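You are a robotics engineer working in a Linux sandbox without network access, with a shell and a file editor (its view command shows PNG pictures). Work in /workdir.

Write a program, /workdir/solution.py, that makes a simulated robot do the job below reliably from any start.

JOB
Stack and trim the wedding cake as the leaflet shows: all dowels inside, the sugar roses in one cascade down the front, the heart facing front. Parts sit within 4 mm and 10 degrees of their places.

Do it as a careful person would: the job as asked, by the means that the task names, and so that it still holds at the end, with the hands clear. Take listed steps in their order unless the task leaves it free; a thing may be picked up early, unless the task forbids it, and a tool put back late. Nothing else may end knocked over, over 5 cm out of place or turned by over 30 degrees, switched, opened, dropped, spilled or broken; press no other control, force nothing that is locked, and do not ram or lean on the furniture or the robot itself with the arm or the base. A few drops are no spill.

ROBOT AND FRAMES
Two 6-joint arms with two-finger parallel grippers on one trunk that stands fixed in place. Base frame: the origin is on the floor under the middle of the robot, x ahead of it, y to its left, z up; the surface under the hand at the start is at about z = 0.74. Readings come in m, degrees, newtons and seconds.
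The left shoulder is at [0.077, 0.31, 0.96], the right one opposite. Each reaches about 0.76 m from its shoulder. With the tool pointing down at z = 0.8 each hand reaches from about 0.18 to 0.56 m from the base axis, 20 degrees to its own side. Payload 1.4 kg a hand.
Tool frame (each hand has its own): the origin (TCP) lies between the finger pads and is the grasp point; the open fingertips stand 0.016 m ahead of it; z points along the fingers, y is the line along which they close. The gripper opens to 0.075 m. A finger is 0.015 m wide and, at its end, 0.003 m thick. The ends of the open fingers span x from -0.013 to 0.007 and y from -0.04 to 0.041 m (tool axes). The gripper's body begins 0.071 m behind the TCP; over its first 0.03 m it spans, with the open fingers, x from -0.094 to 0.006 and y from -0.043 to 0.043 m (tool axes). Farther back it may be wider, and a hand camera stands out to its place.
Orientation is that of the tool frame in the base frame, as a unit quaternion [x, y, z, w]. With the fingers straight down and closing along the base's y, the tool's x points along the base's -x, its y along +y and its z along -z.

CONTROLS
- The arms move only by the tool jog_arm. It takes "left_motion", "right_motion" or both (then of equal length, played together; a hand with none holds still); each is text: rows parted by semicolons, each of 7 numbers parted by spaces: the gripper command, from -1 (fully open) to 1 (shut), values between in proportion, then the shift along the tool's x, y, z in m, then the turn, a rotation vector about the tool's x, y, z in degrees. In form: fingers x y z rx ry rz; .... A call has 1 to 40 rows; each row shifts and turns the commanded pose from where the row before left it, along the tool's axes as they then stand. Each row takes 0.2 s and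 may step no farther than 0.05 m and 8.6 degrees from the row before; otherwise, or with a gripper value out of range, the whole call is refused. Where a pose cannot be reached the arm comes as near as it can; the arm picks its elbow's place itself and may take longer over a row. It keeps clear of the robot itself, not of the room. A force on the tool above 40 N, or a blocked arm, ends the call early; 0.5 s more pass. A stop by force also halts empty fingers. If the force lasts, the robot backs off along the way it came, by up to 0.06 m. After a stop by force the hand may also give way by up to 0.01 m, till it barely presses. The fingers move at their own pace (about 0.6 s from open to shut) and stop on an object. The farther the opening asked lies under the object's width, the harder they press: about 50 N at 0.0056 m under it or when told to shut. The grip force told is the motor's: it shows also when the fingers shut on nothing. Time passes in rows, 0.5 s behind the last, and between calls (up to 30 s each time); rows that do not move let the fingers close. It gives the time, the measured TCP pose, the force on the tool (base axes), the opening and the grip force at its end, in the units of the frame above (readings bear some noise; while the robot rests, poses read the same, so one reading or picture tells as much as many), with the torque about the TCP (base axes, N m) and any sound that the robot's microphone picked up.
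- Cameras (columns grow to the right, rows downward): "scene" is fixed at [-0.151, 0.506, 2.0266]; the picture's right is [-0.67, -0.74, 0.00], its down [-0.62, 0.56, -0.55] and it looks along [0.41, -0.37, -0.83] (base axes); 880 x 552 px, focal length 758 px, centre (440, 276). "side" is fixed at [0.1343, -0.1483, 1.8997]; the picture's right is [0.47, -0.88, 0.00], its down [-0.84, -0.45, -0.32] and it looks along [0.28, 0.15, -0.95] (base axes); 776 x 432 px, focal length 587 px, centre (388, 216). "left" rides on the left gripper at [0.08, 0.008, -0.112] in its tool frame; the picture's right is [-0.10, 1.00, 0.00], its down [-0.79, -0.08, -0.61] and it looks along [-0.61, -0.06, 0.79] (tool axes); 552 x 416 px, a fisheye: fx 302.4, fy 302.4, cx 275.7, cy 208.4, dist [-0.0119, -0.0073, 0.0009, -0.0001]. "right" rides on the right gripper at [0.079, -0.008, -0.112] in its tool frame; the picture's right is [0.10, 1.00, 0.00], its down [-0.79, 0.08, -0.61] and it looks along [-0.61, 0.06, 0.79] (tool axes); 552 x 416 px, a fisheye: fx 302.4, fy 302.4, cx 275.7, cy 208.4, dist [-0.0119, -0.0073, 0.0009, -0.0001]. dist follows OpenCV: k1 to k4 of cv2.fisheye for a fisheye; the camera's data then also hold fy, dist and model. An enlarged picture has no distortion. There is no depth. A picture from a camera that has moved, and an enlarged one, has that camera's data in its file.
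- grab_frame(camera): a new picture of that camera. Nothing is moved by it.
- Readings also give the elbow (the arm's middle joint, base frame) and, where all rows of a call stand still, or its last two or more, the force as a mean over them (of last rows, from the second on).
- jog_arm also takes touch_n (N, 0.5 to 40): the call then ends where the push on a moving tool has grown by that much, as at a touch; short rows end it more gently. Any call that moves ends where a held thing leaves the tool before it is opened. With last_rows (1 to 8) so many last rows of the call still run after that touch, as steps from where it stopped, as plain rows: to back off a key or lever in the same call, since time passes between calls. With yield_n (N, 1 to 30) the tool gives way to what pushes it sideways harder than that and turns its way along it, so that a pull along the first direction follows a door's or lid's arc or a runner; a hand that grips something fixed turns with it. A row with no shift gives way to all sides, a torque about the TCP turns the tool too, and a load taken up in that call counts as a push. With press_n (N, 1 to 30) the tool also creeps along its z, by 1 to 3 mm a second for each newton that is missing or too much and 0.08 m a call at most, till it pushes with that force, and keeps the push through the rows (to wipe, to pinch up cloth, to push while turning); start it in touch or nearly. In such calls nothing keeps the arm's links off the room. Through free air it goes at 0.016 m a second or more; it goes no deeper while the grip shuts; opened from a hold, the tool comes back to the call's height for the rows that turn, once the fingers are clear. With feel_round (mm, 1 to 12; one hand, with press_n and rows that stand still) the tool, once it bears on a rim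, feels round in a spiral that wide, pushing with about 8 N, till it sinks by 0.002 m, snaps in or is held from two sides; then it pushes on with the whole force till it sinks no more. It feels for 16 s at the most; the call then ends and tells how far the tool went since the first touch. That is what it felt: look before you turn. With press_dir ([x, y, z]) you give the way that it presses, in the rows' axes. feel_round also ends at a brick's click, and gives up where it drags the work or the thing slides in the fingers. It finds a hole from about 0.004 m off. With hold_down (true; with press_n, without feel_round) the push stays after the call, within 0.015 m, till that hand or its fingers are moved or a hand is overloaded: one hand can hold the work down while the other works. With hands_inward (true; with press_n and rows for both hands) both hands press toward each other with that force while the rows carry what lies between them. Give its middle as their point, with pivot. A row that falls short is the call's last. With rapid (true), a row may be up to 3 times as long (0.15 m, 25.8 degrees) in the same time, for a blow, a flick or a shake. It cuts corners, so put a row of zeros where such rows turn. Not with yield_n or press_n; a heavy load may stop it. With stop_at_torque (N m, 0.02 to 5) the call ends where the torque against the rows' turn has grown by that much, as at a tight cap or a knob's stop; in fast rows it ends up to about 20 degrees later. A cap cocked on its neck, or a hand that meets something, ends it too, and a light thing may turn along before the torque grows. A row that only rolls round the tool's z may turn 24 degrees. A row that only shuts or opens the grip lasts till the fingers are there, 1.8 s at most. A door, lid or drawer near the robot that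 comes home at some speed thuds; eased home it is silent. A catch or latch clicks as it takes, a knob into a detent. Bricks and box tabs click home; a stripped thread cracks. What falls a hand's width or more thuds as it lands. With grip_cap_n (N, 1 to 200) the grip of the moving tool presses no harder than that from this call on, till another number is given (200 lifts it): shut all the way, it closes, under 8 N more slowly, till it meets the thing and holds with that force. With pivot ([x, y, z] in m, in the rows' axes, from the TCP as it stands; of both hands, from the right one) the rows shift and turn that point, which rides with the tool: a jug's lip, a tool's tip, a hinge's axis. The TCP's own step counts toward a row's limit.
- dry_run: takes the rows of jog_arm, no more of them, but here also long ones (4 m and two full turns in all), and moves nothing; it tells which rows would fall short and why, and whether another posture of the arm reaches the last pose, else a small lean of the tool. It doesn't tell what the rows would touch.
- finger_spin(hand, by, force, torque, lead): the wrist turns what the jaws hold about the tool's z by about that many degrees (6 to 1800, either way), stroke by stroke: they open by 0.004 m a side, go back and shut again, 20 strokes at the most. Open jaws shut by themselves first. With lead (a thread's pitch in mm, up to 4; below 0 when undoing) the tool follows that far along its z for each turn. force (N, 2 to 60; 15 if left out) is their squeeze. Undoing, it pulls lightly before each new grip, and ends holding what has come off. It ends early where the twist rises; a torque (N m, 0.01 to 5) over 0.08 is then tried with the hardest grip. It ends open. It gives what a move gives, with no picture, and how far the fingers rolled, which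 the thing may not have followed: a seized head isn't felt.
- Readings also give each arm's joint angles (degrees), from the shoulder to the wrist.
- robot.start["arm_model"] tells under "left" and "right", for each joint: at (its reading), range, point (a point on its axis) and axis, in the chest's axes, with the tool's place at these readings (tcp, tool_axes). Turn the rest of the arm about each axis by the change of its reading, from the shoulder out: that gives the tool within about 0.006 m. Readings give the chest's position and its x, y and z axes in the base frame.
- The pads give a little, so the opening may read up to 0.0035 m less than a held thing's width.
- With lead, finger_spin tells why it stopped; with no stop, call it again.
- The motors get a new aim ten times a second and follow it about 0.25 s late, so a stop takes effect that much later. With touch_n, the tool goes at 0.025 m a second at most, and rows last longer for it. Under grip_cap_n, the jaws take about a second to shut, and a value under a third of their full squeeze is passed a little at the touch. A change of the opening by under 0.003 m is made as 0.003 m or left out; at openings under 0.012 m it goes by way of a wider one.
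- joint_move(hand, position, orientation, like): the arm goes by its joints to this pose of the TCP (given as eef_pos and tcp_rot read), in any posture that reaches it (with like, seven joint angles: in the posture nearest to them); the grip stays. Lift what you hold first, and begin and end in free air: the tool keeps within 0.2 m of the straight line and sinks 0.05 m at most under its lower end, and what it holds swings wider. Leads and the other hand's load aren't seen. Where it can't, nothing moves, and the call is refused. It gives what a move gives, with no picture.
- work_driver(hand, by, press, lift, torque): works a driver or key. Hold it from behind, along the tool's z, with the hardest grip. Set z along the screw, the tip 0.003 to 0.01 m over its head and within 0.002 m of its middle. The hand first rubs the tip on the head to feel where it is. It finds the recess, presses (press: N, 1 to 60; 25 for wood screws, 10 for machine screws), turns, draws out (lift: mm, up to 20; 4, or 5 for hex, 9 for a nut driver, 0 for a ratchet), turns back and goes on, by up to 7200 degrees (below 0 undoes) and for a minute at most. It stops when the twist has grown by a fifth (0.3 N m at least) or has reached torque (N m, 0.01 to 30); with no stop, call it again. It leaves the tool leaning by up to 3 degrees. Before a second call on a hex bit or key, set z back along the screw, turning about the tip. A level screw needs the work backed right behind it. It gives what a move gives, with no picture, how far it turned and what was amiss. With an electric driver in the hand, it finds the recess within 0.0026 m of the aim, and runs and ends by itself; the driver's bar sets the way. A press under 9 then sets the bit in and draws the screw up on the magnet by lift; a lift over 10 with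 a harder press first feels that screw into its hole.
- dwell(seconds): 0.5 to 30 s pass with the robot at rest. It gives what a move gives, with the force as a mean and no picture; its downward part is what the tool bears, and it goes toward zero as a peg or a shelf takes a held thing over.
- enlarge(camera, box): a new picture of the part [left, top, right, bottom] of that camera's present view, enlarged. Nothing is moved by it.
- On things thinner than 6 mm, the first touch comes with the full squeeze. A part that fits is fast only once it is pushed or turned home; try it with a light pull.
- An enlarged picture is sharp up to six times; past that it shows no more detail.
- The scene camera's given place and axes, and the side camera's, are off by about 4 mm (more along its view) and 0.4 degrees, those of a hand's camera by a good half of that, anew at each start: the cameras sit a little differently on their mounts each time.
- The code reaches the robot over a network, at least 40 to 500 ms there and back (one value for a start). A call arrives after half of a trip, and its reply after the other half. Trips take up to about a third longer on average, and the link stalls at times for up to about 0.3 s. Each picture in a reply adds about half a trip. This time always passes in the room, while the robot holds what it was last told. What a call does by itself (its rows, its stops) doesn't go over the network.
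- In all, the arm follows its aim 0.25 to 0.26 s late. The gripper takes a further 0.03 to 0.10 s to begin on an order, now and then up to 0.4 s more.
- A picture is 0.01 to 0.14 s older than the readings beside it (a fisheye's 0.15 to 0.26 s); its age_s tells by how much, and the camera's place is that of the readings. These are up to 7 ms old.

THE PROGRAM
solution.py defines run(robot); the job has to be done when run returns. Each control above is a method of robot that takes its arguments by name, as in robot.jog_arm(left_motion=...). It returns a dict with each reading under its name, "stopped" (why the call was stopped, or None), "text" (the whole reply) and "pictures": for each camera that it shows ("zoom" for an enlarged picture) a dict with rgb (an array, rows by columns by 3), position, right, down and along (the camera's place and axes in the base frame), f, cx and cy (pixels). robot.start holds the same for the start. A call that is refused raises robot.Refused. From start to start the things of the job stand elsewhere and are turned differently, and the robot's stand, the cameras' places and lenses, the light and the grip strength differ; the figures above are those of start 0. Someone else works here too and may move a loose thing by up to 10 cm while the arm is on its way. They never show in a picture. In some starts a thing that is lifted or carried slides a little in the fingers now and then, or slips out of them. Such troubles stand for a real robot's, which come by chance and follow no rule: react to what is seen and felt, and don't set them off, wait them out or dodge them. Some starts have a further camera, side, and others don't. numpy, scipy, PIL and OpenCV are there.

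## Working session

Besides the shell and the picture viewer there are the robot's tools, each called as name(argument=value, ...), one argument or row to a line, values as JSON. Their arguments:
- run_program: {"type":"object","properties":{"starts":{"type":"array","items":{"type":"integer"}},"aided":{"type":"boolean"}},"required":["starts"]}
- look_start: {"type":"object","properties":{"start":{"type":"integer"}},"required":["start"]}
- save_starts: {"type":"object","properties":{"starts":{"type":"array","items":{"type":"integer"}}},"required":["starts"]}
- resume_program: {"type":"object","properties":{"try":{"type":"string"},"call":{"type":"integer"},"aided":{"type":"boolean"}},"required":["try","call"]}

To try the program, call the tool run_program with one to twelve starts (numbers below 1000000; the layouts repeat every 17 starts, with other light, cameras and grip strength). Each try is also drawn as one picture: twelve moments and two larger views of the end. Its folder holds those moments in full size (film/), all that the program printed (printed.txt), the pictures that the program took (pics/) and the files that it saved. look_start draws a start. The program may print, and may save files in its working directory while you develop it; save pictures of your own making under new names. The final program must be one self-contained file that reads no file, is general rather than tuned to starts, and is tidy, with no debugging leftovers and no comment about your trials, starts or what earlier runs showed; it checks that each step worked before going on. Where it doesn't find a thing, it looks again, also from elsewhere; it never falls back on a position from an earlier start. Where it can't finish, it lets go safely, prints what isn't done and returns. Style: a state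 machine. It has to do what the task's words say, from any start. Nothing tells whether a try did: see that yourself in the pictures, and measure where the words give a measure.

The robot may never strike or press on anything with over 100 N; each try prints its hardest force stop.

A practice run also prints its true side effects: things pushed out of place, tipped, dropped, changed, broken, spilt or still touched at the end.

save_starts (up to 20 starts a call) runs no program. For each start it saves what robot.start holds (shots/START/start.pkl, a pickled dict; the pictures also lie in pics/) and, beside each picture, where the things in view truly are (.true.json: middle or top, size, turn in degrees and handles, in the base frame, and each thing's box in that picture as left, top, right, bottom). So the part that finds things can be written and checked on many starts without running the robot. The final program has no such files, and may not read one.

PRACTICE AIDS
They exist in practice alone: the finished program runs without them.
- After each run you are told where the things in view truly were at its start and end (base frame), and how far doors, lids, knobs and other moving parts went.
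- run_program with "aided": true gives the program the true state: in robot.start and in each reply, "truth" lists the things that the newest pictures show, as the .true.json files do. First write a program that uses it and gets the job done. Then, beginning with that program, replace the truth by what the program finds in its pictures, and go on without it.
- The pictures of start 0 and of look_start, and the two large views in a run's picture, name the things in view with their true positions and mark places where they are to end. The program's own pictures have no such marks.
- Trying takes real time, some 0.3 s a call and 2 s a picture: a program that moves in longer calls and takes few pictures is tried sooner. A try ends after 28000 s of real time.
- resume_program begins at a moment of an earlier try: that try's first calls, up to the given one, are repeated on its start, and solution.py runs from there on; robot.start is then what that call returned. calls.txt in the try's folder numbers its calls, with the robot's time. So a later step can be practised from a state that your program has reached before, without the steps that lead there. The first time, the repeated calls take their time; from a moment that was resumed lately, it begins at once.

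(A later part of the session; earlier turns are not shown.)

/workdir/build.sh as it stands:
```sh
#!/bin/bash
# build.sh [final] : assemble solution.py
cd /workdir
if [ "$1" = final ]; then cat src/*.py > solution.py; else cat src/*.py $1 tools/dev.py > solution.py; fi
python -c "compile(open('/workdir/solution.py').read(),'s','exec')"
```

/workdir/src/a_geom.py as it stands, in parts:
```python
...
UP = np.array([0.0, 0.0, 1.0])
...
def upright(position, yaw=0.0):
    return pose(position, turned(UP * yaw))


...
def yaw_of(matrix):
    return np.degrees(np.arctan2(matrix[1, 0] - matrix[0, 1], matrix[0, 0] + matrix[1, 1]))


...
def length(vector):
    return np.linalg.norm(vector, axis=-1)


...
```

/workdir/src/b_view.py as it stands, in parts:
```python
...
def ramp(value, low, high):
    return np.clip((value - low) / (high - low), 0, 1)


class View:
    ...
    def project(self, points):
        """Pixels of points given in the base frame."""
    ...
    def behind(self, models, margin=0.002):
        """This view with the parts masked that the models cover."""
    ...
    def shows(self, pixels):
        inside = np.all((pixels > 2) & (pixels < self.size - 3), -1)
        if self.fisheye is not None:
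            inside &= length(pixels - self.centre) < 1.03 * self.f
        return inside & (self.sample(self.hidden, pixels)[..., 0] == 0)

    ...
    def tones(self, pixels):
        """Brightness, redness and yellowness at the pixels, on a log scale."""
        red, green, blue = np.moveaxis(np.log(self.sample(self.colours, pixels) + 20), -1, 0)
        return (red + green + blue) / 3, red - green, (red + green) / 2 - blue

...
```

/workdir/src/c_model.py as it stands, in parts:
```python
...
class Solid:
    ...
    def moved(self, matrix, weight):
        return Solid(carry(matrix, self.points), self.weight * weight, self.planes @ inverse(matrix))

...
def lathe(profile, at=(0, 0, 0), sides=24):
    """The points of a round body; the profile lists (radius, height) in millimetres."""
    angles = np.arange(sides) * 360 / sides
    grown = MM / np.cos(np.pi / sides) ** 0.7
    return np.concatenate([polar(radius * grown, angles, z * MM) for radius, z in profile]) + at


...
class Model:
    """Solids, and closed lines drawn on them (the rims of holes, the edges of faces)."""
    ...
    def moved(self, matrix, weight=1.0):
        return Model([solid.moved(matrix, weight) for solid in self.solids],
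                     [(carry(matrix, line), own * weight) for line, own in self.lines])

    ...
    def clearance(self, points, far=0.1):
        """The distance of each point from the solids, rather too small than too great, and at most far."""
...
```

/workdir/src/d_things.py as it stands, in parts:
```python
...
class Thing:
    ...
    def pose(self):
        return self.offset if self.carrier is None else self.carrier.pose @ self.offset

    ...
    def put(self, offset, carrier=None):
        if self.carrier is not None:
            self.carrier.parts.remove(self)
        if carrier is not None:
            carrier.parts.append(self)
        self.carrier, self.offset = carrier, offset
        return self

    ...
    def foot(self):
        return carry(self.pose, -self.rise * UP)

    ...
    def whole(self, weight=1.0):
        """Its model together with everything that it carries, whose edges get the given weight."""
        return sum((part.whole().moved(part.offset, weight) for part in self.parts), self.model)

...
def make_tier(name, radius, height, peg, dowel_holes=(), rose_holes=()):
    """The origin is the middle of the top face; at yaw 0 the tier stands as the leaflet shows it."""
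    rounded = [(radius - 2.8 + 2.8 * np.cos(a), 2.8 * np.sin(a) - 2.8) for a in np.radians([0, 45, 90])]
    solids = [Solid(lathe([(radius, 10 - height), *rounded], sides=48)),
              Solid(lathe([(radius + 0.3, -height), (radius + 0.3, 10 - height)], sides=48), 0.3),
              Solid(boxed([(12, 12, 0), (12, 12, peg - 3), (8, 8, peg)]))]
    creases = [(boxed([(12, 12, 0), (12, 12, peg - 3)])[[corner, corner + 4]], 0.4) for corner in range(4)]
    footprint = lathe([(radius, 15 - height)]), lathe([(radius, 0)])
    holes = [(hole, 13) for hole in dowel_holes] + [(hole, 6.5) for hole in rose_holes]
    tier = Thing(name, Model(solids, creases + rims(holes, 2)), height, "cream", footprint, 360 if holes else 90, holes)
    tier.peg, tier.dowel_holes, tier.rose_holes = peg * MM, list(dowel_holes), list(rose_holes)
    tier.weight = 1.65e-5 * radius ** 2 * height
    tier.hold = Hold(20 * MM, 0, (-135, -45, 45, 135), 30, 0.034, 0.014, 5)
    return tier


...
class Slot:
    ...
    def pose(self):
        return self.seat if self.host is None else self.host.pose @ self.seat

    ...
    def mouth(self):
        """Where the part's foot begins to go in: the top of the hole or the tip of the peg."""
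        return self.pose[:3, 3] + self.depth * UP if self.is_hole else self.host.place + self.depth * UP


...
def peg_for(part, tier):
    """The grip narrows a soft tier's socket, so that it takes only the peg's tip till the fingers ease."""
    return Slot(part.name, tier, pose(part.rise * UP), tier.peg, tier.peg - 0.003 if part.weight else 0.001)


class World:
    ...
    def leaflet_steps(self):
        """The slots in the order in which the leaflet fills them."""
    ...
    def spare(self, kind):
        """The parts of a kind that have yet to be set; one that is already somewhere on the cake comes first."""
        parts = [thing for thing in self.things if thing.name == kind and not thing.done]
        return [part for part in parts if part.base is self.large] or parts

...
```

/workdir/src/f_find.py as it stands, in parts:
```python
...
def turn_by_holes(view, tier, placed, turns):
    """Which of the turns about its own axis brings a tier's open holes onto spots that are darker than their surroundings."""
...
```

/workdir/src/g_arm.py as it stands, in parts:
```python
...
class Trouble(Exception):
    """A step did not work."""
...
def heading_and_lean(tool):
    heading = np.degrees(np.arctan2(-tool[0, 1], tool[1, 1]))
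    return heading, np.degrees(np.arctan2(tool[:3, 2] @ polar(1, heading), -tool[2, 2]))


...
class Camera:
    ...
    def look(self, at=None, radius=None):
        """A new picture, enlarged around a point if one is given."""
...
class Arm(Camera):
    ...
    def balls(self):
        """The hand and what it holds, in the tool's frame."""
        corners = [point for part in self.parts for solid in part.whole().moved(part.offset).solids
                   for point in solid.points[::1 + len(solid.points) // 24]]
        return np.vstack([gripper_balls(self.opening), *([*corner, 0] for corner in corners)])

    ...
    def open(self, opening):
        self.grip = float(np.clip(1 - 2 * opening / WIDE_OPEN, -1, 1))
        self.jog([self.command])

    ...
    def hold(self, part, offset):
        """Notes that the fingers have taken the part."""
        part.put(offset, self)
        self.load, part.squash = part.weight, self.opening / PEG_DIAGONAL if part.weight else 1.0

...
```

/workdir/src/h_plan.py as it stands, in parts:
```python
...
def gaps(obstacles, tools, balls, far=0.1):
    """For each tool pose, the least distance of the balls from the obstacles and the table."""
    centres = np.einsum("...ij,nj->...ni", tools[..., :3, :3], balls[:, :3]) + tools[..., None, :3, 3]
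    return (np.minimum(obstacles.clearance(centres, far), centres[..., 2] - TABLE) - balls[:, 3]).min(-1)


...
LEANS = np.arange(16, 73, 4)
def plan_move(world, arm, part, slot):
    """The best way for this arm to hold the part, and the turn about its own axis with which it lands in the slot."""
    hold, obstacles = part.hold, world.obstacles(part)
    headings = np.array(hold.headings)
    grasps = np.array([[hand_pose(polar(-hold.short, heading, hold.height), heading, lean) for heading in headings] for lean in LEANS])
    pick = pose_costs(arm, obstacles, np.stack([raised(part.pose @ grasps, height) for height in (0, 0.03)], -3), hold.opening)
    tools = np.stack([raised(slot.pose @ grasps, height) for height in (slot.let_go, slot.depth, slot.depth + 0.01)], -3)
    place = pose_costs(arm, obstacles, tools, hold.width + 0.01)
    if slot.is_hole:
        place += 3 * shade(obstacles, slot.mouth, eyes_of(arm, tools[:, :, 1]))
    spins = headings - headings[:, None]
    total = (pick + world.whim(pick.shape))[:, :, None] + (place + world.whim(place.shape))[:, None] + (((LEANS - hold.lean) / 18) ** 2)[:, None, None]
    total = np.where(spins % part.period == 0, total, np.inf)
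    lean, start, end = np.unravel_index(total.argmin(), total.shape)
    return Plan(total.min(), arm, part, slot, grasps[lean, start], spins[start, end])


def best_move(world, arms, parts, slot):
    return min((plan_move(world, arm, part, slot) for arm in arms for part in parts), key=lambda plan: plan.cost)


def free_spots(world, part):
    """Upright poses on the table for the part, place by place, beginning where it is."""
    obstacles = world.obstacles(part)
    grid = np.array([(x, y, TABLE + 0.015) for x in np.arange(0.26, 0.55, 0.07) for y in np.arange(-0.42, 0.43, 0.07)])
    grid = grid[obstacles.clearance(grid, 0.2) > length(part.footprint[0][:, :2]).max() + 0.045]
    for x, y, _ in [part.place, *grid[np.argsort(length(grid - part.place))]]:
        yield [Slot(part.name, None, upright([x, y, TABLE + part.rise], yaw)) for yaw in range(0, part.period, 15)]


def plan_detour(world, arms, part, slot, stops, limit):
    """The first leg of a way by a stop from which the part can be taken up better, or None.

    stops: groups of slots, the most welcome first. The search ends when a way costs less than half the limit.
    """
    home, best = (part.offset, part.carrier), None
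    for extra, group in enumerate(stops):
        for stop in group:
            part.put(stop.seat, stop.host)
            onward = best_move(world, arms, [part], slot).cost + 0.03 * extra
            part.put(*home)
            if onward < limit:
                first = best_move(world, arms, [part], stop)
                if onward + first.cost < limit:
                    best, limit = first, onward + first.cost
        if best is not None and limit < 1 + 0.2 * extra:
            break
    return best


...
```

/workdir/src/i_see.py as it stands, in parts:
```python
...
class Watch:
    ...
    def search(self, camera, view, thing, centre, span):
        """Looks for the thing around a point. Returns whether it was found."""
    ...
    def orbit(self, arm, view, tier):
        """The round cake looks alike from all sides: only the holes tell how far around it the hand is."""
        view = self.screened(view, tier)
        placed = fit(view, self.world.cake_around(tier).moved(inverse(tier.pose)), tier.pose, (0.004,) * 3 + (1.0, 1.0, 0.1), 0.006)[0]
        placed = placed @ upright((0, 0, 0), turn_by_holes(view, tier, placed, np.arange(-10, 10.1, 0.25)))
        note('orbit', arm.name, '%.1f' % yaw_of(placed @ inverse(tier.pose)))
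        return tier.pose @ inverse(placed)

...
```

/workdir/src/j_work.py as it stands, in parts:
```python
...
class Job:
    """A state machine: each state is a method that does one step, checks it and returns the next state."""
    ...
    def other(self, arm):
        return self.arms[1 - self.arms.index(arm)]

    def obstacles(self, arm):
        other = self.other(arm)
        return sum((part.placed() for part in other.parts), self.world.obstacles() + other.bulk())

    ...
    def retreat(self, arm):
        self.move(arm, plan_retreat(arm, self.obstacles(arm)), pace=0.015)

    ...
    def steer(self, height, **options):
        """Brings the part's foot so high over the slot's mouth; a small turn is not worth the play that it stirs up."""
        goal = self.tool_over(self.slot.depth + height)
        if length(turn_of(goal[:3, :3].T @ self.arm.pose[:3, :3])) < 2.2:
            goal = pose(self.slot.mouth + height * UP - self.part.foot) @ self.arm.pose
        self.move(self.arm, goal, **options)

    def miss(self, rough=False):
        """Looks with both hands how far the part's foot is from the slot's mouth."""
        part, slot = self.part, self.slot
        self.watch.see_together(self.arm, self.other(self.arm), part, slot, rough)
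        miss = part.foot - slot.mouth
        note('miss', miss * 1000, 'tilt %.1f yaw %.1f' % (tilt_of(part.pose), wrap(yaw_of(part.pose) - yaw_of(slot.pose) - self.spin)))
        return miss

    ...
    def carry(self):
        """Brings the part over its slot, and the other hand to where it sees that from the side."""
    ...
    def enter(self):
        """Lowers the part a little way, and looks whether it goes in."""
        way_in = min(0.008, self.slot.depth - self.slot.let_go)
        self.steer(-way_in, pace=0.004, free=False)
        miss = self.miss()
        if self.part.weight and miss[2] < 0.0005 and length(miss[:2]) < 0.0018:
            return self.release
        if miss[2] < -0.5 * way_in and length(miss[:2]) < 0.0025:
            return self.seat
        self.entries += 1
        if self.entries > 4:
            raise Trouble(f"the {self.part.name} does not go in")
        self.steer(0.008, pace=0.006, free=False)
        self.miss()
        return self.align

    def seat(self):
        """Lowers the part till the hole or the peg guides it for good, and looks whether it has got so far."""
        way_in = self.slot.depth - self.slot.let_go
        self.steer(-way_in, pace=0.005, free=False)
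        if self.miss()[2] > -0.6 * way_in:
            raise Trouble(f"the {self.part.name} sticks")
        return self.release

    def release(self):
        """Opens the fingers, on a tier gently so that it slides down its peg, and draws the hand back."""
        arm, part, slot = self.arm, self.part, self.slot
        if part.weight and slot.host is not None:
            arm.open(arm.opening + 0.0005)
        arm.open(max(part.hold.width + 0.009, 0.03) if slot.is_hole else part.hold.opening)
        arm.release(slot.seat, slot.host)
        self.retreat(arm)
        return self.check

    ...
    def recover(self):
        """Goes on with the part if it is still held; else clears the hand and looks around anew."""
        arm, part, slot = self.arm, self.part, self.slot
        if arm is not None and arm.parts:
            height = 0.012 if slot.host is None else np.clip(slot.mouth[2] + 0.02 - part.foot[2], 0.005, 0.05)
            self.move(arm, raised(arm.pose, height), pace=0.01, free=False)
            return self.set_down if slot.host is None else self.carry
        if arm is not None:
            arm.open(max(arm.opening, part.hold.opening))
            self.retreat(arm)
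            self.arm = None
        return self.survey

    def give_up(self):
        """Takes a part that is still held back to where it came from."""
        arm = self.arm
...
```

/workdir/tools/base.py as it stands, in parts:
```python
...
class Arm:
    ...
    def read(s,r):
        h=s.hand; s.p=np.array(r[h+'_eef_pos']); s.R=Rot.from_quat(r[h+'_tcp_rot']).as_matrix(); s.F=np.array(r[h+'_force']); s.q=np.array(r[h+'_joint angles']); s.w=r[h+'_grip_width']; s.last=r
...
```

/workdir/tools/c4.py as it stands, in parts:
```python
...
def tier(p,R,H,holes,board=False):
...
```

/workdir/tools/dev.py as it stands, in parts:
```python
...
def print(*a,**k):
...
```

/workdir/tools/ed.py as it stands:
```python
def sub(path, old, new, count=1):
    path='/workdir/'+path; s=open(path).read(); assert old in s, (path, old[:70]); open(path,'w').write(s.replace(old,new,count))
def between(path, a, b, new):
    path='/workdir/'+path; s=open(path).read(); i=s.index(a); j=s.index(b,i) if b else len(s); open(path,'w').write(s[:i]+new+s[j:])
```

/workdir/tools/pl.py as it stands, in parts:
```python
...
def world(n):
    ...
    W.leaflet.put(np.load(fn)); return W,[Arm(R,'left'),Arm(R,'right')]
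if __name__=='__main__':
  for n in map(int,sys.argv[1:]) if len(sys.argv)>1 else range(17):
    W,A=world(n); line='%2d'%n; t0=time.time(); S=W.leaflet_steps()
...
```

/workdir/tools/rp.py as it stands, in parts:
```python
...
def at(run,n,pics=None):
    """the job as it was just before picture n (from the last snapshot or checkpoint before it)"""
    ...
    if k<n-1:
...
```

View /workdir/my/m1.png

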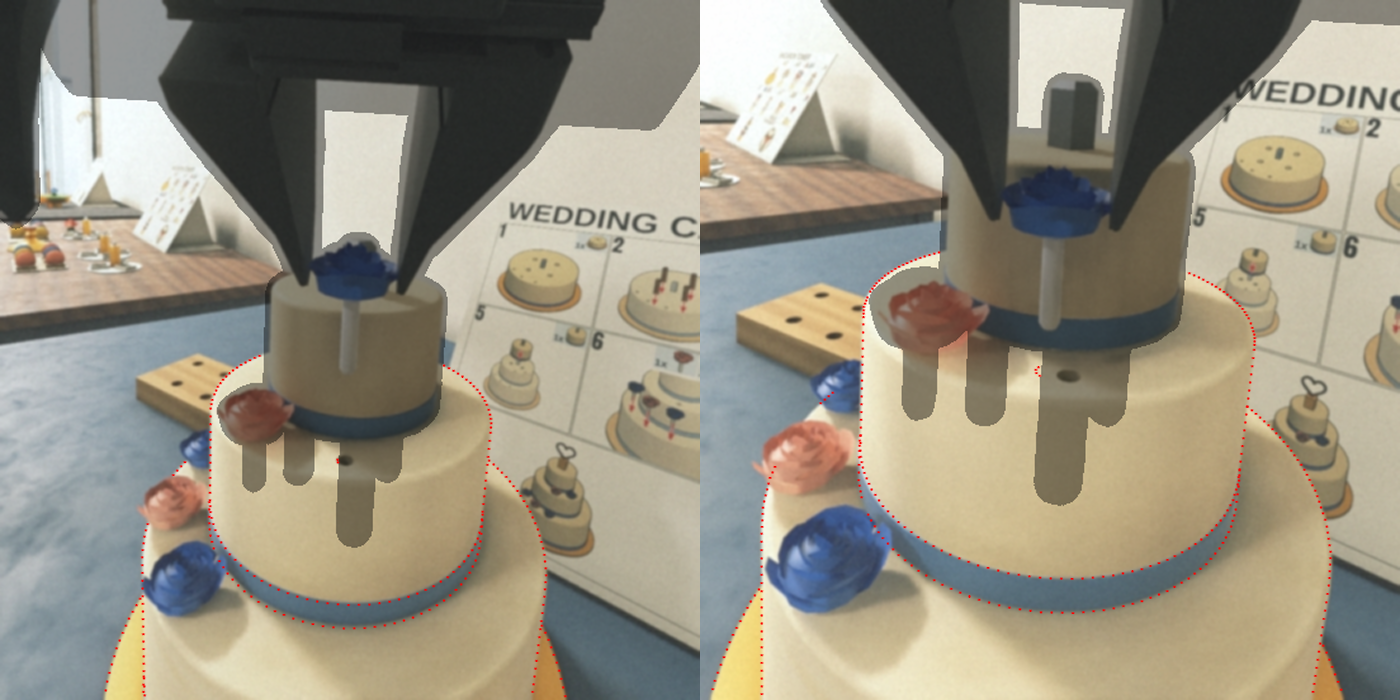

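```bash
cd /workdir; python - <<'E'
import sys; sys.path.insert(0,'tools')
from ed import *
between('src/f_find.py','def turn_by_holes','def best_turn','''def turn_by_holes(view, tier, placed, turns):
    """Which of the turns about its own axis brings a tier's open holes onto spots that are darker than their surroundings."""
    cover = Model([solid for part in tier.parts for solid in part.whole().moved(part.offset).solids if solid.middle[2] > 0])
    holes = [(hole, diameter) for hole, diameter in tier.holes if cover.clearance(hole[None])[0] > 0.004]
    if not holes:
        return 0.0
    view = view.behind([cover.moved(placed)])
    rings = np.array([[lathe([(share * diameter, 0)], hole, 8) for share in (0.25, 0.8)] for hole, diameter in holes])
    pixels = view.project(np.array([carry(placed @ upright((0, 0, 0), turn), rings) for turn in turns]))
    bright, shown = view.tones(pixels)[0], view.shows(pixels)
    darkness = ramp(np.median(bright[:, :, 1], -1) - bright[:, :, 0].mean(-1), 0.06, 0.4) * shown[:, :, 0].all(-1)
    return turns[np.argmax(darkness.sum(1) - 0.1 * (turns / turns.max()) ** 2)]


''')
E
cat > tools/orb.py <<'E'
"""replays every orbit step of some runs: old value, new value, peak darkness"""
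exec(open('/workdir/tools/rp.py').read())
for run in sorted(sum((glob.glob('/workdir/runs/'+a) for a in sys.argv[1:]),[])):
    L=[l for l in open(run+'/log.txt') if '] orbit' in l]; out=[]
    for l1,l2 in zip(L[::2],L[1::2]):
        n=int(l1[1:4])-1; job=at(run.split('/')[-1],n); W=job.watch; part,slot=job.part,job.slot
        a = (part.foot + slot.mouth) / 2 + 0.25 * part.height * UP
        radius = max(0.7 * part.height, 0.05, 1.7 * part.radius) + 0.6 * length(part.foot - slot.mouth) + 0.015
        for arm,l in zip((job.arm,job.other(job.arm)),(l1,l2)):
            new=-yaw_of(W.orbit(arm,arm.look(a,radius),slot.host)); old=float(l.split()[-1])
            if abs(new-old)>0.8: out.append('%d%s %s %.1f>%.1f'%(n,'hw'[arm is not job.arm],part.name[:2],old,new))
    print(run[-12:],len(L),' | '.join(out))
E
timeout 560 python tools/orb.py 039_start117 039_start113 039_start118
```

```text
039_start113 52 118w lo 0.0>-1.2 | 284w sh 3.5>-0.0 | 355w sh -0.2>0.8 | 358w sh -0.7>0.3 | 394w sh 0.1>-1.4 | 397w sh -0.0>-1.8 | 419w sh 0.1>-1.2 | 422w sh -0.0>-1.8 | 534h pi 2.5>-0.0 | 537h pi 1.2>-0.8 | 654h bl -3.7>0.0 | 657h bl -2.5>0.5
039_start117 84 85h lo 9.0>2.7 | 85w lo -0.3>-2.3 | 185h lo -0.0>-1.3 | 185w lo -0.0>-1.0 | 312h sh 0.0>-1.7 | 312w sh -0.0>1.7 | 315h sh -0.0>-2.0 | 315w sh -0.0>2.0 | 343h sh -0.0>-1.5 | 343w sh -0.0>1.5 | 346w sh 0.1>2.3 | 374h sh 0.0>-1.7 | 377w sh 0.0>1.3 | 421w sh -0.0>-2.0 | 424w sh -0.0>-2.0 | 452w sh -0.0>-2.3 | 455w sh -0.0>-1.5 | 784h bl -4.5>-0.0 | 787h bl -6.5>5.2 | 863h bl -0.0>9.0 | 866h bl -3.7>7.3 | 885h bl -1.7>0.0 | 901h bl -0.0>6.2 | 904h bl 0.0>6.3 | 920h bl -7.5>0.0
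039_start118 48 74w lo -0.1>1.2 | 77w lo -0.0>1.0 | 109w lo -0.1>0.9 | 144w lo -0.1>0.9 | 147w lo 0.0>1.0 | 322w sh -0.1>-2.3 | 325w sh -0.0>-1.8 | 468h pi 2.0>-0.0 | 471h pi 1.5>-0.8 | 585h bl -4.3>-0.0
```

```bash
cd /workdir; python - <<'E'
import sys; sys.path.insert(0,'tools')
from ed import *
sub('src/d_things.py','(-135, -45, 45, 135), 30, 0.034, 0.014, 5)','(-135, -45, 45, 135), 30, 0.034, 0.0145, 5)')
sub('src/d_things.py','tier.peg - 0.003 if part.weight else 0.001','tier.peg - 0.004 if part.weight else 0.001')
sub('src/j_work.py','if self.part.weight and miss[2] < 0.0005 and length(miss[:2]) < 0.0018:\n            return self.release\n        if miss[2] < -0.5 * way_in and length(miss[:2]) < 0.0025:\n            return self.seat',
 'if self.part.weight and miss[2] < -0.0012 and length(miss[:2]) < 0.0018:\n            return self.release\n        if not self.part.weight and miss[2] < -0.5 * way_in and length(miss[:2]) < 0.0025:\n            return self.seat')
between('src/j_work.py','    def seat(self):','    def release(self):','''    def seat(self):
        """Lowers the part till the hole or the peg guides it for good."""
        slot = self.slot
        self.steer(slot.let_go - slot.depth, pace=0.005, free=False)
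        if self.part.foot[2] > slot.mouth[2] - 0.65 * (slot.depth - slot.let_go):
            raise Trouble(f"the {self.part.name} sticks")
        return self.release

''')
sub('src/h_plan.py','''    spins = headings - headings[:, None]''','''    if slot.host is not None:
        place += 8 * ramp(LEANS, 52, 68)[:, None]    # the hand's camera would not see the cake
    spins = headings - headings[:, None]''')
sub('src/j_work.py','''        if arm is not None:
            arm.open(max(arm.opening, part.hold.opening))
            self.retreat(arm)
            self.arm = None
''','''        self.arm = None
        if arm is not None and gaps(self.obstacles(arm), arm.pose, arm.balls()) < 0.03:
            arm.open(max(arm.opening, part.hold.opening))
            self.retreat(arm)
''')
E
python - <<'E'
import glob,re
v=[]
for f in glob.glob('/workdir/runs/03[679]*/log.txt'):
    L=open(f).read().split('\n')
    for i,l in enumerate(L):
        if l.endswith('===== seat') and '  go' in L[i+1]: v.append(float(re.search(r'err \[(.*?)\]',L[i+1]).group(1).split()[2]))
print(sorted(v)[:8],sorted(v)[-14:],len(v))
E
cat > x/e6.py <<'E'
def run(robot):
    job=Job(robot); job.todo=[s for s in job.todo if 'tier' in s.kind]; job.run(job.prepare)
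E
./build.sh x/e6.py; timeout 300 python tools/pl.py 13 14 15 2>&1 | sed -E 's/ w[0-9]+ g[0-9-]+ l[0-9]+ @[0-9]+,[0-9]+//g'
```

```text
[-8.6, -4.7, -3.8, -3.7, -3.4, -3.1, -3.1, -3.0] [2.0, 2.1, 2.1, 2.3, 2.4, 2.4, 2.7, 2.8, 3.0, 3.2, 3.5, 4.0, 7.9, 10.4] 210
13 l0.0 l0.0 l0.0 l0.0 |(4 [0. 0.]) r1.0 134>15/24 |m r0.2 105>45/28 l1.7 l1.4 l1.2 |s r0.1 -2>45/32 |b l4.1 -30>-60/52 |p l1.2 -50>-30/48 |b r1.0 -10>-0/44 |p r1.2 0>10/44 |b r1.0 -40>50/40 |h r2.1 -93>90/44 13s
14 l0.0 l0.0 l0.0 l0.0 |m l0.4 51>-45/32 l1.7 l1.6 l1.2 |(16 [-43.  45.]) r9.9 -35>60/68 |s r0.0 60>45/32 |b r5.1 11>-40/40 |p r1.5 1>-20/44 |b r1.0 1>-0/44 |p r1.2 -19>10/44 |b r0.8 21>50/44 |h r1.9 -55>90/48 15s
15 l0.1 l0.0 l0.0 l0.0 |m l0.4 -64>-45/32 l1.8 l1.5 l1.2 |s l0.3 -50>-45/40 |b l1.3 -41>-60/48 |p l1.1 -51>-30/48 |b r1.0 -1>-0/44 |p r1.1 9>10/44 |b r0.8 -1>50/44 |h r7.7 -94>90/52 15s
```

```bash
cd /workdir; sed -i 's/for x in np.arange(0.26, 0.55, 0.07)/for x in np.arange(0.26, 0.69, 0.07)/' src/h_plan.py; ./build.sh x/e6.py; cat > tools/t2.py <<'E'
import sys; sys.argv=['x']
exec(open('/workdir/tools/pl.py').read().split("if __name__=='__main__':\n  for")[0])
W,A=world(14); S=W.leaflet_steps()
for a in A: a.opening=.014
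for s in S[:8]: p=W.spare(s.kind)[0]; p.put(s.seat,s.host); p.done=True
part,slot=W.small,S[8]; home=(part.offset,part.carrier); rows=[]
for extra,group in enumerate(free_spots(W,part)):
    best=(99,)
    for stop in group:
        part.put(stop.seat); on=best_move(W,A,[part],slot); part.put(*home); f=best_move(W,A,[part],stop)
        best=min(best,(on.cost+f.cost,f.cost,on.cost,heading_and_lean(stop.pose@upright((0,0,0),f.spin)@f.grasp),heading_and_lean(stop.pose@on.grasp)) if np.isfinite(on.cost+f.cost) else (99,))
    if best[0]<99: print(extra,stop.pose[:2,3]*100,np.round(best[:3],1).tolist(),np.array(best[3]),np.array(best[4]))
E
timeout 500 python tools/t2.py
```

```text
0 [ 76. -31.] [17.4, 9.9, 7.5] [-0. 68.] [-0. 60.]
1 [ 68. -35.] [11.1, 9.9, 1.1] [30. 68.] [30. 48.]
2 [ 68. -42.] [10.6, 9.9, 0.6] [-0. 68.] [ 0. 44.]
3 [ 33. -42.] [10.8, 10.6, 0.2] [-75.  68.] [15. 32.]
4 [ 26. -28.] [16.9, 15.2, 1.7] [60. 68.] [60. 28.]
5 [ 26. -35.] [14.7, 13.0, 1.7] [-60.  72.] [-60.  28.]
6 [ 26. -21.] [12.2, 11.8, 0.4] [75. 68.] [-105.   36.]
7 [ 26. -42.] [12.7, 12.2, 0.6] [-90.  68.] [-90.  32.]
8 [ 26. -14.] [11.5, 11.2, 0.3] [90. 68.] [-90.  36.]
9 [33. 14.] [9.9, 9.9, 0.0] [60. 68.] [60. 32.]
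10 [26.  7.] [10.0, 9.9, 0.1] [90. 68.] [90. 32.]
11 [40. 21.] [10.2, 9.9, 0.3] [60. 68.] [-30.  36.]
12 [26. 14.] [9.9, 9.9, 0.0] [75. 68.] [75. 32.]
13 [33. 21.] [9.9, 9.9, 0.0] [60. 68.] [60. 32.]
14 [40. 28.] [10.2, 9.9, 0.3] [75. 68.] [-15.  36.]
15 [26. 21.] [9.9, 9.9, 0.0] [75. 68.] [75. 32.]
16 [33. 28.] [10.5, 9.9, 0.6] [45. 68.] [-45.  36.]
18 [40. 35.] [11.4, 11.0, 0.4] [60. 72.] [-30.  36.]
19 [26. 28.] [10.2, 9.9, 0.3] [75. 68.] [75. 40.]
21 [33. 35.] [10.4, 9.9, 0.5] [60. 68.] [-30.  36.]
23 [26. 35.] [11.1, 9.9, 1.2] [75. 68.] [75. 36.]
```

```bash
cd /workdir; sed -i 's/\.cost + 0.03 \* extra/.cost + 0.12 * extra/' src/h_plan.py; ./build.sh x/e6.py; timeout 570 python tools/pl.py 1 2 3 5 6 7 8 9 10 11 12 14 16 2>&1 | sed -E 's/ w[0-9]+ g[0-9-]+ l[0-9]+ @[0-9]+,[0-9]+//g'
```

```text
 1 l0.0 l0.0 l0.0 l0.0 |m l2.3 6>45/24 l1.7 l1.5 l1.3 |s l0.3 -62>-45/28 |b l1.0 -52>-60/44 |p l0.9 -32>-30/40 |b l1.1 -12>-0/44 |p r1.3 18>10/44 |b r0.8 8>50/44 |(4 [0. 0.]) r1.1 -78>-0/36 |h r1.1 -0>90/48 11s
 2 l0.3 l0.0 l0.0 l0.0 |m r0.0 51>45/32 l2.0 r1.4 l1.2 |s r0.3 -76>45/32 |b r3.2 -15>-40/40 |p r1.4 -5>-20/44 |b r0.9 -5>0/44 |p r1.1 -5>10/44 |b r0.8 -15>50/44 |h r3.9 -11>90/36 16s
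 3 l0.0 l0.0 l0.0 l0.0 |(inf [0. 0.]) l0.7 -64>45/28 |m r0.1 45>45/32 l1.7 r1.3 l1.2 |s r0.1 -33>45/32 |b r3.4 -11>-40/40 |p r1.5 -1>-20/40 |b r1.0 -11>-0/44 |p r1.1 -1>10/44 |b r0.8 9>50/44 |h r2.6 -68>90/36 11s
 5 l0.3 l0.0 l0.0 l0.0 |m l1.0 -85>-45/36 l2.0 r1.5 l1.2 |s r0.2 -39>45/32 |b r3.2 -14>-40/40 |p r1.4 -4>-20/40 |b r0.9 -4>0/44 |p r1.1 -14>10/40 |b r0.9 16>50/44 |h r2.9 58>90/48 10s
 6 l0.0 l0.0 l0.0 l0.0 |m l0.2 27>-45/28 l1.7 l1.4 l1.2 |s r0.2 -53>45/32 |b r5.1 -6>-40/40 |p r1.6 4>-20/40 |b r1.0 -6>-0/44 |p r1.2 4>10/44 |b r0.8 4>50/44 |h r4.4 -122>90/36 19s
 7 l0.0 l0.0 l0.0 l0.0 |(4 [0. 0.]) l0.4 -39>45/28 |m l0.2 -45>-45/28 l1.7 l1.5 l1.2 |s r0.1 33>45/32 |b l3.9 -21>-60/52 |p l1.3 -31>-30/48 |b r1.1 9>0/44 |p r1.2 9>10/44 |b r0.8 9>50/44 |h r1.0 20>90/44 12s
 8 l0.3 l0.0 l0.0 l0.0 |m r0.1 92>45/32 l2.0 l2.1 l1.2 |s r0.7 40>45/32 |b r3.2 -3>-40/40 |p r1.4 -13>-20/44 |b r0.9 -13>0/44 |p r1.1 -13>10/44 |b r0.8 -13>50/44 |h r4.0 -54>90/36 16s
 9 l0.0 l0.0 l0.0 l0.0 |(inf [0. 0.]) l1.1 -81>45/24 |m l0.3 -45>-45/32 l1.7 r1.4 l1.2 |s r0.2 -50>45/36 |b r5.1 5>-40/40 |p r1.5 5>-20/44 |b r1.0 -5>-0/44 |p r1.1 -5>10/44 |b r0.8 -15>50/44 |(7 [0. 7.]) r1.7 7>-45/24 |h l1.4 -45>-90/48 16s
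10 l0.0 l0.0 l0.0 l0.0 |m l2.1 93>-45/20 l1.7 l1.5 l1.2 |s r0.2 24>45/32 |b l1.3 -49>-60/48 |p l0.9 -19>-30/44 |b r1.1 11>0/44 |p r1.2 21>10/44 |b r0.8 41>50/44 |h r1.1 52>90/44 10s
11 l0.3 l0.0 l0.0 l0.0 |(inf [0. 0.]) l1.3 72>-60/24 |m l0.5 30>-45/36 l2.0 r1.4 l1.2 |s r0.2 -48>45/32 |b r3.2 2>-40/40 |p r1.4 -8>-20/44 |b r0.9 -8>-0/44 |p r1.1 2>10/44 |b r0.8 -18>50/44 |h r3.1 -93>90/48 23s
12 l0.3 l0.0 l0.0 l0.0 |(inf [0. 0.]) l1.0 52>-75/28 |m l0.5 15>-45/36 l2.0 r1.7 l1.2 |s r0.3 -46>45/28 |b r3.2 -17>-40/40 |p r1.4 -7>-20/44 |b r0.9 -17>0/44 |p r1.1 -7>10/44 |b r0.8 13>50/44 |h r2.4 -19>90/48 14s
14 l0.0 l0.0 l0.0 l0.0 |m l0.4 51>-45/32 l1.7 l1.6 l1.2 |(16 [ -8. -11.]) r9.9 -35>-0/68 |s r0.6 0>45/44 |b r5.1 11>-40/40 |p r1.5 1>-20/44 |b r1.0 1>-0/44 |p r1.2 -19>10/44 |b r0.8 21>50/44 |h r1.9 -55>90/48 17s
16 l0.0 l0.0 l0.0 l0.0 |(inf [0. 0.]) l0.7 64>-45/28 |m l0.3 45>-45/28 l1.7 l1.5 l1.2 |s r0.7 -97>45/32 |(12 [-19.  23.]) r1.0 6>-0/44 |b l3.4 -10>-60/44 |p r1.5 6>-20/44 |b r1.0 -4>-0/44 |p r1.2 -4>10/44 |b r0.8 -4>50/44 |h l1.7 4>-90/48 13s
```

run_program(
  starts=[115,116,117,104],
)

```text
start 115: the program ran to its end; ended at 231 s after 186 calls; force stops 0; side effects: none; picture: runs/041_start115/film.png
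truly, at the start (base frame, m): long dowel middle [0.477, 0.302, 0.786], turned -79.0 degrees; long dowel middle [0.487, 0.253, 0.786], turned -79.0 degrees; long dowel middle [0.496, 0.204, 0.786], turned -79.0 degrees; long dowel middle [0.505, 0.155, 0.786], turned -79.0 degrees; medium cake tier middle [0.272, 0.156, 0.786], turned 89.0 degrees; short dowel middle [0.433, 0.269, 0.777], turned -79.0 degrees; short dowel middle [0.442, 0.22, 0.777], turned -79.0 degrees; short dowel middle [0.451, 0.17, 0.777], turned -79.0 degrees; small cake tier middle [0.396, -0.544, 0.78], turned -47.0 degrees; blue sugar rose middle [0.451, -0.249, 0.775], turned -99.0 degrees; pink sugar rose middle [0.441, -0.308, 0.775], turned -99.0 degrees; blue sugar rose middle [0.432, -0.367, 0.775], turned -99.0 degrees; pink sugar rose middle [0.393, -0.27, 0.775], turned -99.0 degrees; blue sugar rose middle [0.383, -0.329, 0.775], turned -99.0 degrees; heart topper middle [0.265, -0.412, 0.78], turned 87.0 degrees; large cake tier middle [0.4, -0.05, 0.81], turned -90.0 degrees
truly, at the end (base frame, m): long dowel middle [0.477, 0.302, 0.786], turned -79.0 degrees; long dowel middle [0.487, 0.253, 0.786], turned -79.0 degrees; long dowel middle [0.496, 0.204, 0.786], turned -79.0 degrees; long dowel middle [0.505, 0.155, 0.786], turned -79.0 degrees; medium cake tier middle [0.4, -0.05, 0.896], turned -89.0 degrees; short dowel middle [0.433, 0.269, 0.777], turned -79.0 degrees; short dowel middle [0.442, 0.22, 0.777], turned -79.0 degrees; short dowel middle [0.451, 0.17, 0.777], turned -79.0 degrees; small cake tier middle [0.4, -0.05, 0.952], turned 1.0 degrees; blue sugar rose middle [0.451, -0.249, 0.775], turned -99.0 degrees; pink sugar rose middle [0.441, -0.308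, 0.775], turned -99.0 degrees; blue sugar rose middle [0.432, -0.367, 0.775], turned -99.0 degrees; pink sugar rose middle [0.393, -0.27, 0.775], turned -99.0 degrees; blue sugar rose middle [0.383, -0.329, 0.775], turned -99.0 degrees; heart topper middle [0.265, -0.412, 0.78], turned 87.0 degrees; sugar flower block middle [0.415, -0.304, 0.754], turned -99.0 degrees
In step 'enter': the small tier does not go in.
The cake is finished.

start 116: the program ran to its end; ended at 441 s after 329 calls; force stops 0; side effects: none; picture: runs/041_start116/film.png
truly, at the start (base frame, m): long dowel middle [0.598, 0.313, 0.786], turned -97.0 degrees; long dowel middle [0.592, 0.263, 0.786], turned -97.0 degrees; long dowel middle [0.585, 0.213, 0.786], turned -97.0 degrees; long dowel middle [0.579, 0.164, 0.786], turned -97.0 degrees; medium cake tier middle [0.352, 0.265, 0.786], turned 6.0 degrees; short dowel middle [0.545, 0.294, 0.777], turned -97.0 degrees; short dowel middle [0.539, 0.245, 0.777], turned -97.0 degrees; short dowel middle [0.532, 0.195, 0.777], turned -97.0 degrees; small cake tier middle [0.764, -0.307, 0.78], turned -170.0 degrees; blue sugar rose middle [0.557, -0.225, 0.775], turned -89.0 degrees; pink sugar rose middle [0.558, -0.285, 0.775], turned -89.0 degrees; blue sugar rose middle [0.559, -0.345, 0.775], turned -89.0 degrees; pink sugar rose middle [0.503, -0.256, 0.775], turned -89.0 degrees; blue sugar rose middle [0.504, -0.316, 0.775], turned -89.0 degrees; heart topper middle [0.414, -0.312, 0.78], turned 125.0 degrees; sugar flower block middle [0.531, -0.285, 0.754], turned -89.0 degrees
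truly, at the end (base frame, m): long dowel middle [0.598, 0.313, 0.786], turned -97.0 degrees; long dowel middle [0.592, 0.263, 0.786], turned -97.0 degrees; long dowel middle [0.585, 0.213, 0.786], turned -97.0 degrees; long dowel middle [0.579, 0.164, 0.786], turned -97.0 degrees; medium cake tier middle [0.45, -0.05, 0.896], turned -90.0 degrees; short dowel middle [0.545, 0.294, 0.777], turned -97.0 degrees; short dowel middle [0.539, 0.245, 0.777], turned -97.0 degrees; short dowel middle [0.532, 0.195, 0.777], turned -97.0 degrees; small cake tier middle [0.687, -0.413, 0.78], turned -140.0 degrees; blue sugar rose middle [0.557, -0.225, 0.775], turned -89.0 degrees; pink sugar rose middle [0.558, -0.285, 0.775], turned -89.0 degrees; blue sugar rose middle [0.559, -0.345, 0.775], turned -89.0 degrees; pink sugar rose middle [0.503, -0.256, 0.775], turned -89.0 degrees; blue sugar rose middle [0.504, -0.316, 0.775], turned -89.0 degrees; heart topper middle [0.414, -0.312, 0.78], turned 125.0 degrees; sugar flower block middle [0.531, -0.285, 0.754], turned -89.0 degrees
In step 'align': the small tier is not seen over the cake.
In step 'align': the small tier is not seen over the cake.
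In step 'align': the small tier is not seen over the cake.
In step 'carry': the small tier is not seen over the cake.
In step 'align': the small tier is not seen over the cake.
In step 'carry': the small tier is not seen over the cake.
In step 'carry': the small tier is not seen over the cake.
Not done: small tier on the medium tier.

start 117: the program ran to its end; ended at 840 s after 862 calls; force stops 0; side effects: tier top on the floor; picture: runs/041_start117/film.png
truly, at the start (base frame, m): long dowel middle [0.555, 0.382, 0.786], turned -70.0 degrees; long dowel middle [0.572, 0.335, 0.786], turned -70.0 degrees; long dowel middle [0.588, 0.288, 0.786], turned -70.0 degrees; long dowel middle [0.605, 0.241, 0.786], turned -70.0 degrees; medium cake tier middle [0.373, 0.23, 0.786], turned -109.0 degrees; short dowel middle [0.516, 0.341, 0.777], turned -70.0 degrees; short dowel middle [0.533, 0.294, 0.777], turned -70.0 degrees; short dowel middle [0.55, 0.247, 0.777], turned -70.0 degrees; small cake tier middle [0.318, -0.101, 0.78], turned -5.0 degrees; blue sugar rose middle [0.491, -0.2, 0.775], turned -81.0 degrees; pink sugar rose middle [0.5, -0.26, 0.775], turned -81.0 degrees; blue sugar rose middle [0.51, -0.319, 0.775], turned -81.0 degrees; pink sugar rose middle [0.442, -0.239, 0.775], turned -81.0 degrees; blue sugar rose middle [0.452, -0.298, 0.775], turned -81.0 degrees; heart topper middle [0.575, -0.428, 0.78], turned 86.0 degrees; sugar flower block middle [0.474, -0.264, 0.754], turned -81.0 degrees
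truly, at the end (base frame, m): long dowel middle [0.555, 0.382, 0.786], turned -70.0 degrees; long dowel middle [0.572, 0.335, 0.786], turned -70.0 degrees; long dowel middle [0.588, 0.288, 0.786], turned -70.0 degrees; long dowel middle [0.605, 0.241, 0.786], turned -70.0 degrees; medium cake tier middle [0.5, 0.0, 0.896], turned -90.0 degrees; short dowel middle [0.516, 0.341, 0.777], turned -70.0 degrees; short dowel middle [0.533, 0.294, 0.777], turned -70.0 degrees; short dowel middle [0.55, 0.247, 0.777], turned -70.0 degrees; blue sugar rose middle [0.491, -0.2, 0.775], turned -81.0 degrees; pink sugar rose middle [0.5, -0.26, 0.775], turned -81.0 degrees; blue sugar rose middle [0.51, -0.319, 0.775], turned -81.0 degrees; pink sugar rose middle [0.442, -0.239, 0.775], turned -81.0 degrees; blue sugar rose middle [0.452, -0.298, 0.775], turned -81.0 degrees; heart topper middle [0.575, -0.428, 0.78], turned 86.0 degrees; sugar flower block middle [0.474, -0.264, 0.754], turned -81.0 degrees; dowel block middle [0.556, 0.303, 0.754], turned -70.0 degrees
In step 'carry': the small tier has slipped out of the fingers.
In step 'survey': not found: small tier.
In step 'survey': not found: small tier.
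In step 'survey': not found: small tier.
In step 'survey': not found: small tier.
In step 'survey': not found: small tier.
In step 'survey': not found: small tier.
Not done: small tier on the medium tier.

start 104: the program ran to its end; ended at 607 s after 514 calls; force stops 0; side effects: none; picture: runs/041_start104/film.png
truly, at the start (base frame, m): long dowel middle [0.616, 0.224, 0.786], turned -100.0 degrees; long dowel middle [0.607, 0.175, 0.786], turned -100.0 degrees; long dowel middle [0.598, 0.126, 0.786], turned -100.0 degrees; long dowel middle [0.589, 0.077, 0.786], turned -100.0 degrees; medium cake tier middle [0.36, 0.12, 0.786], turned -84.0 degrees; short dowel middle [0.562, 0.208, 0.777], turned -100.0 degrees; short dowel middle [0.554, 0.159, 0.777], turned -100.0 degrees; short dowel middle [0.545, 0.11, 0.777], turned -100.0 degrees; small cake tier middle [0.315, -0.431, 0.78], turned -31.0 degrees; blue sugar rose middle [0.529, -0.319, 0.775], turned -115.0 degrees; pink sugar rose middle [0.504, -0.373, 0.775], turned -115.0 degrees; blue sugar rose middle [0.478, -0.427, 0.775], turned -115.0 degrees; pink sugar rose middle [0.468, -0.323, 0.775], turned -115.0 degrees; blue sugar rose middle [0.442, -0.377, 0.775], turned -115.0 degrees; heart topper middle [0.588, -0.499, 0.78], turned 169.0 degrees; large cake tier middle [0.45, -0.1, 0.81], turned -90.0 degrees
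truly, at the end (base frame, m): long dowel middle [0.616, 0.224, 0.786], turned -100.0 degrees; long dowel middle [0.607, 0.175, 0.786], turned -100.0 degrees; long dowel middle [0.598, 0.126, 0.786], turned -100.0 degrees; long dowel middle [0.589, 0.077, 0.786], turned -100.0 degrees; medium cake tier middle [0.285, 0.171, 0.784], turned 153.0 degrees; short dowel middle [0.562, 0.208, 0.777], turned -100.0 degrees; short dowel middle [0.554, 0.159, 0.777], turned -100.0 degrees; short dowel middle [0.545, 0.11, 0.777], turned -100.0 degrees; small cake tier middle [0.315, -0.431, 0.78], turned -31.0 degrees; blue sugar rose middle [0.529, -0.319, 0.775], turned -115.0 degrees; pink sugar rose middle [0.504, -0.373, 0.775], turned -115.0 degrees; blue sugar rose middle [0.478, -0.427, 0.775], turned -115.0 degrees; pink sugar rose middle [0.468, -0.323, 0.775], turned -115.0 degrees; blue sugar rose middle [0.442, -0.377, 0.775], turned -115.0 degrees; heart topper middle [0.588, -0.499, 0.78], turned 169.0 degrees; sugar flower block middle [0.48, -0.361, 0.754], turned -115.0 degrees
In step 'carry': the medium tier has slipped out of the fingers.
In step 'survey': not found: medium tier.
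In step 'survey': not found: medium tier.
In step 'survey': not found: medium tier.
In step 'survey': not found: medium tier.
In step 'survey': not found: medium tier.
In step 'survey': not found: medium tier.
Not done: medium tier on the large tier, small tier on the medium tier.
```

```bash
cd /workdir; for r in 104 117; do echo "# $r"; n=$(grep -n "slipped" runs/041_start$r/log.txt | head -1 | cut -d: -f1); sed -n "$((n-16)),$((n+10))p" runs/041_start$r/log.txt | sed 's/  */ /g' | cut -c1-150; done; python tools/sm.py '041*' | cut -c1-150
```

```text
# 104
[ 22 27] go right 1 [366.4 114.6 829. ] [51.9 32. ] err [-0.9 -0.3 -0.3] 0.1 w 34.3
[ 23 27] register right medium tier q 0.98 [-0. 0.1 -0.3] [ 0.1 -0.1 -0.2]
[ 23 27] grasp miss [-3. 0.5 -6.4]
[ 24 29] go right 1 [366.4 114.6 822. ] [51.9 32. ] err [-0.3 -0.3 0.6] 0.1 w 34.3
[ 25 29] register right medium tier q 0.98 [-0.4 0.1 -0.2] [-0.1 0.1 0. ]
[ 25 29] grasp miss [-0.2 -0.3 -0.8]
[ 26 31] close right w 16.3 5.2
[ 28 33] close right w 15.4 2.1
[ 30 36] close right w 15.4 2.2
[ 32 38] close right w 14.9 4.3
[ 34 41] close right w 14.9 3.4
[ 36 44] close right w 14.6 4.5
[ 38 47] go right 1 [366.3 114.2 851.2] [51.9 32. ] err [-4. -5.2 -6.2] 1.5 w 14.6 F [-0.6 -0.2 -7.6]
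[ 38 47] ===== carry
[ 39 50] STOP stopped in row 12 (right hand): the held thing left the tool; the commanded pose is now the measured one
[ 39 50] go right 6 [ 425. -102.8 986.2] [45.3 32. ] err [-18. 82.6 48.5] 4.6 w 0.0
[ 39 50] PRINT In step 'carry': the medium tier has slipped out of the fingers.
[ 39 50] ===== recover
[ 39 50] ===== survey
[ 40 56] go right 6 [ 270. -440. 1040.] [25. 15.] err [-0.6 -0.2 -2.5] 0.7 w 0.0
[ 41 56] search scene medium tier None q 0.98
[ 42 56] search side medium tier None q 0.98
[ 46 56] search left medium tier None q 0.02
[ 50 56] search right medium tier None q 0.06
[ 51 65] go left 6 [ 300. 200. 1080.] [-15. 25.] err [ 2.3 0.3 -5.2] 1.8 w 74.9
[ 55 65] search left medium tier None q 0.10
[ 56 65] search scene medium tier None q 0.10
# 117
[ 82 87] locate left small tier q 0.96 [ 0. -0. -0.] [-0. 0. 0.9] at [ 323.7 -102.6 796. ] -3.6 corr [ 1.7 -1.5 -1.4] [-1.1 0.3 -1.9]
[ 82 87] ===== grip
[ 84 91] go left 6 [ 323.7 -102.6 841. ] [-48.6 40. ] err [ 1.4 -0.2 0.4] 0.2 w 34.4
[ 85 91] register left small tier q 0.95 [-1.6 -0.9 1.4] [-0. -0.1 -0.2]
[ 86 93] go left 1 [ 323.7 -102.6 823. ] [-48.6 40. ] err [-0.2 1.5 -0.8] 0.2 w 34.4
[ 87 93] register left small tier q 0.96 [-1.3 -0.9 0.3] [-0. -0. -0.1]
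[ 87 93] grasp miss [-3. 2.4 -5.2]
[ 88 94] go left 1 [ 323.7 -102.6 816. ] [-48.6 40. ] err [ 0.1 1. -1.6] 0.3 w 34.4
[ 89 94] register left small tier q 0.95 [ 0.1 0.2 -0.1] [ 0.1 0.1 -0.1]
[ 89 94] grasp miss [1.5 0.6 0.8]
[ 90 97] close left w 14.4 3.2
[ 92 101] go left 1 [ 324.1 -102.6 844.2] [-48.4 40.2] err [-0.6 0.8 0.8] 0.3 w 14.4 F [ 0.9 -1.1 -3.8]
[ 92 101] ===== carry
[ 93 104] STOP stopped in row 10 (left hand): the held thing left the tool; the commanded pose is now the measured one
[ 93 104] SOUND ['heard: thud, thud']
[ 93 104] go left 6 [ 491.1 13.8 1041.2] [-44.7 40.2] err [-136.9 -98.1 48.1] 4.1 w 0.0
[ 93 104] PRINT In step 'carry': the small tier has slipped out of the fingers.
[ 93 104] ===== recover
[ 93 104] ===== survey
[ 94 109] go left 6 [ 270. 440. 1040.] [-25. 15.] err [0. 0.5 1.7] 1.0 w 0.0
[ 98 109] search scene small tier None q 0.12
[102 109] search side small tier None q 0.32
[106 109] search left small tier None q 0.15
[110 109] search right small tier None q 0.08
[111 121] go left 6 [ 300. 200. 1080.] [-15. 25.] err [ 0.2 -2.6 0. ] 0.4 w 0.0
[115 121] search left small tier None q 0.15
[119 121] search scene small tier None q 0.04
# 041_start104
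16 met R  n0 e0 q99/99/99/99 <39 stopped in row 12 (right hand): the held thing left the tool; the comm> <39 In step 'carry': the medium tier has slip
# 041_start115
11 met* R  n0 e0 q99/99/99/99 
40 met R [1.2 -0.5 -2.4] t1.8 y2.1 n4 e1 q82/92/54/89 seek1 h0.97@-0.2
84 smt R [-0.2 0.5 -1.2] t0.9 y-1.6 n24 e6 q77/93/78/89 seek1 <158 In step 'enter': the small tier does not go in.> h0.86@0.3 <186 The cake is finishe
# 041_start116
12 met L [-0.2 -0.1 -1.7] t0.3 y-0.3 n9 e1 q88/90/90/80 h0.96@-0.1
73 smt* R  n0 e0 q99/99/99/99 
99 smt R [-49.4 -53.5 28.2] t0.6 y0.9 n43 e6 q35/89/78/86 <169 In step 'align': the small tier is not seen over the cake.> <191 In step 'align': the s
# 041_start117
22 met L [0.1 -1.2 -2. ] t0.9 y0.4 n8 e2 q90/90/57/65 seek1 h0.96@-0.0
80 smt L  n0 e0 q99/99/99/99 <93 stopped in row 10 (left hand): the held thing left the tool; the comma> <93 ['heard: thud, thud']> <93 In step 'carry
```

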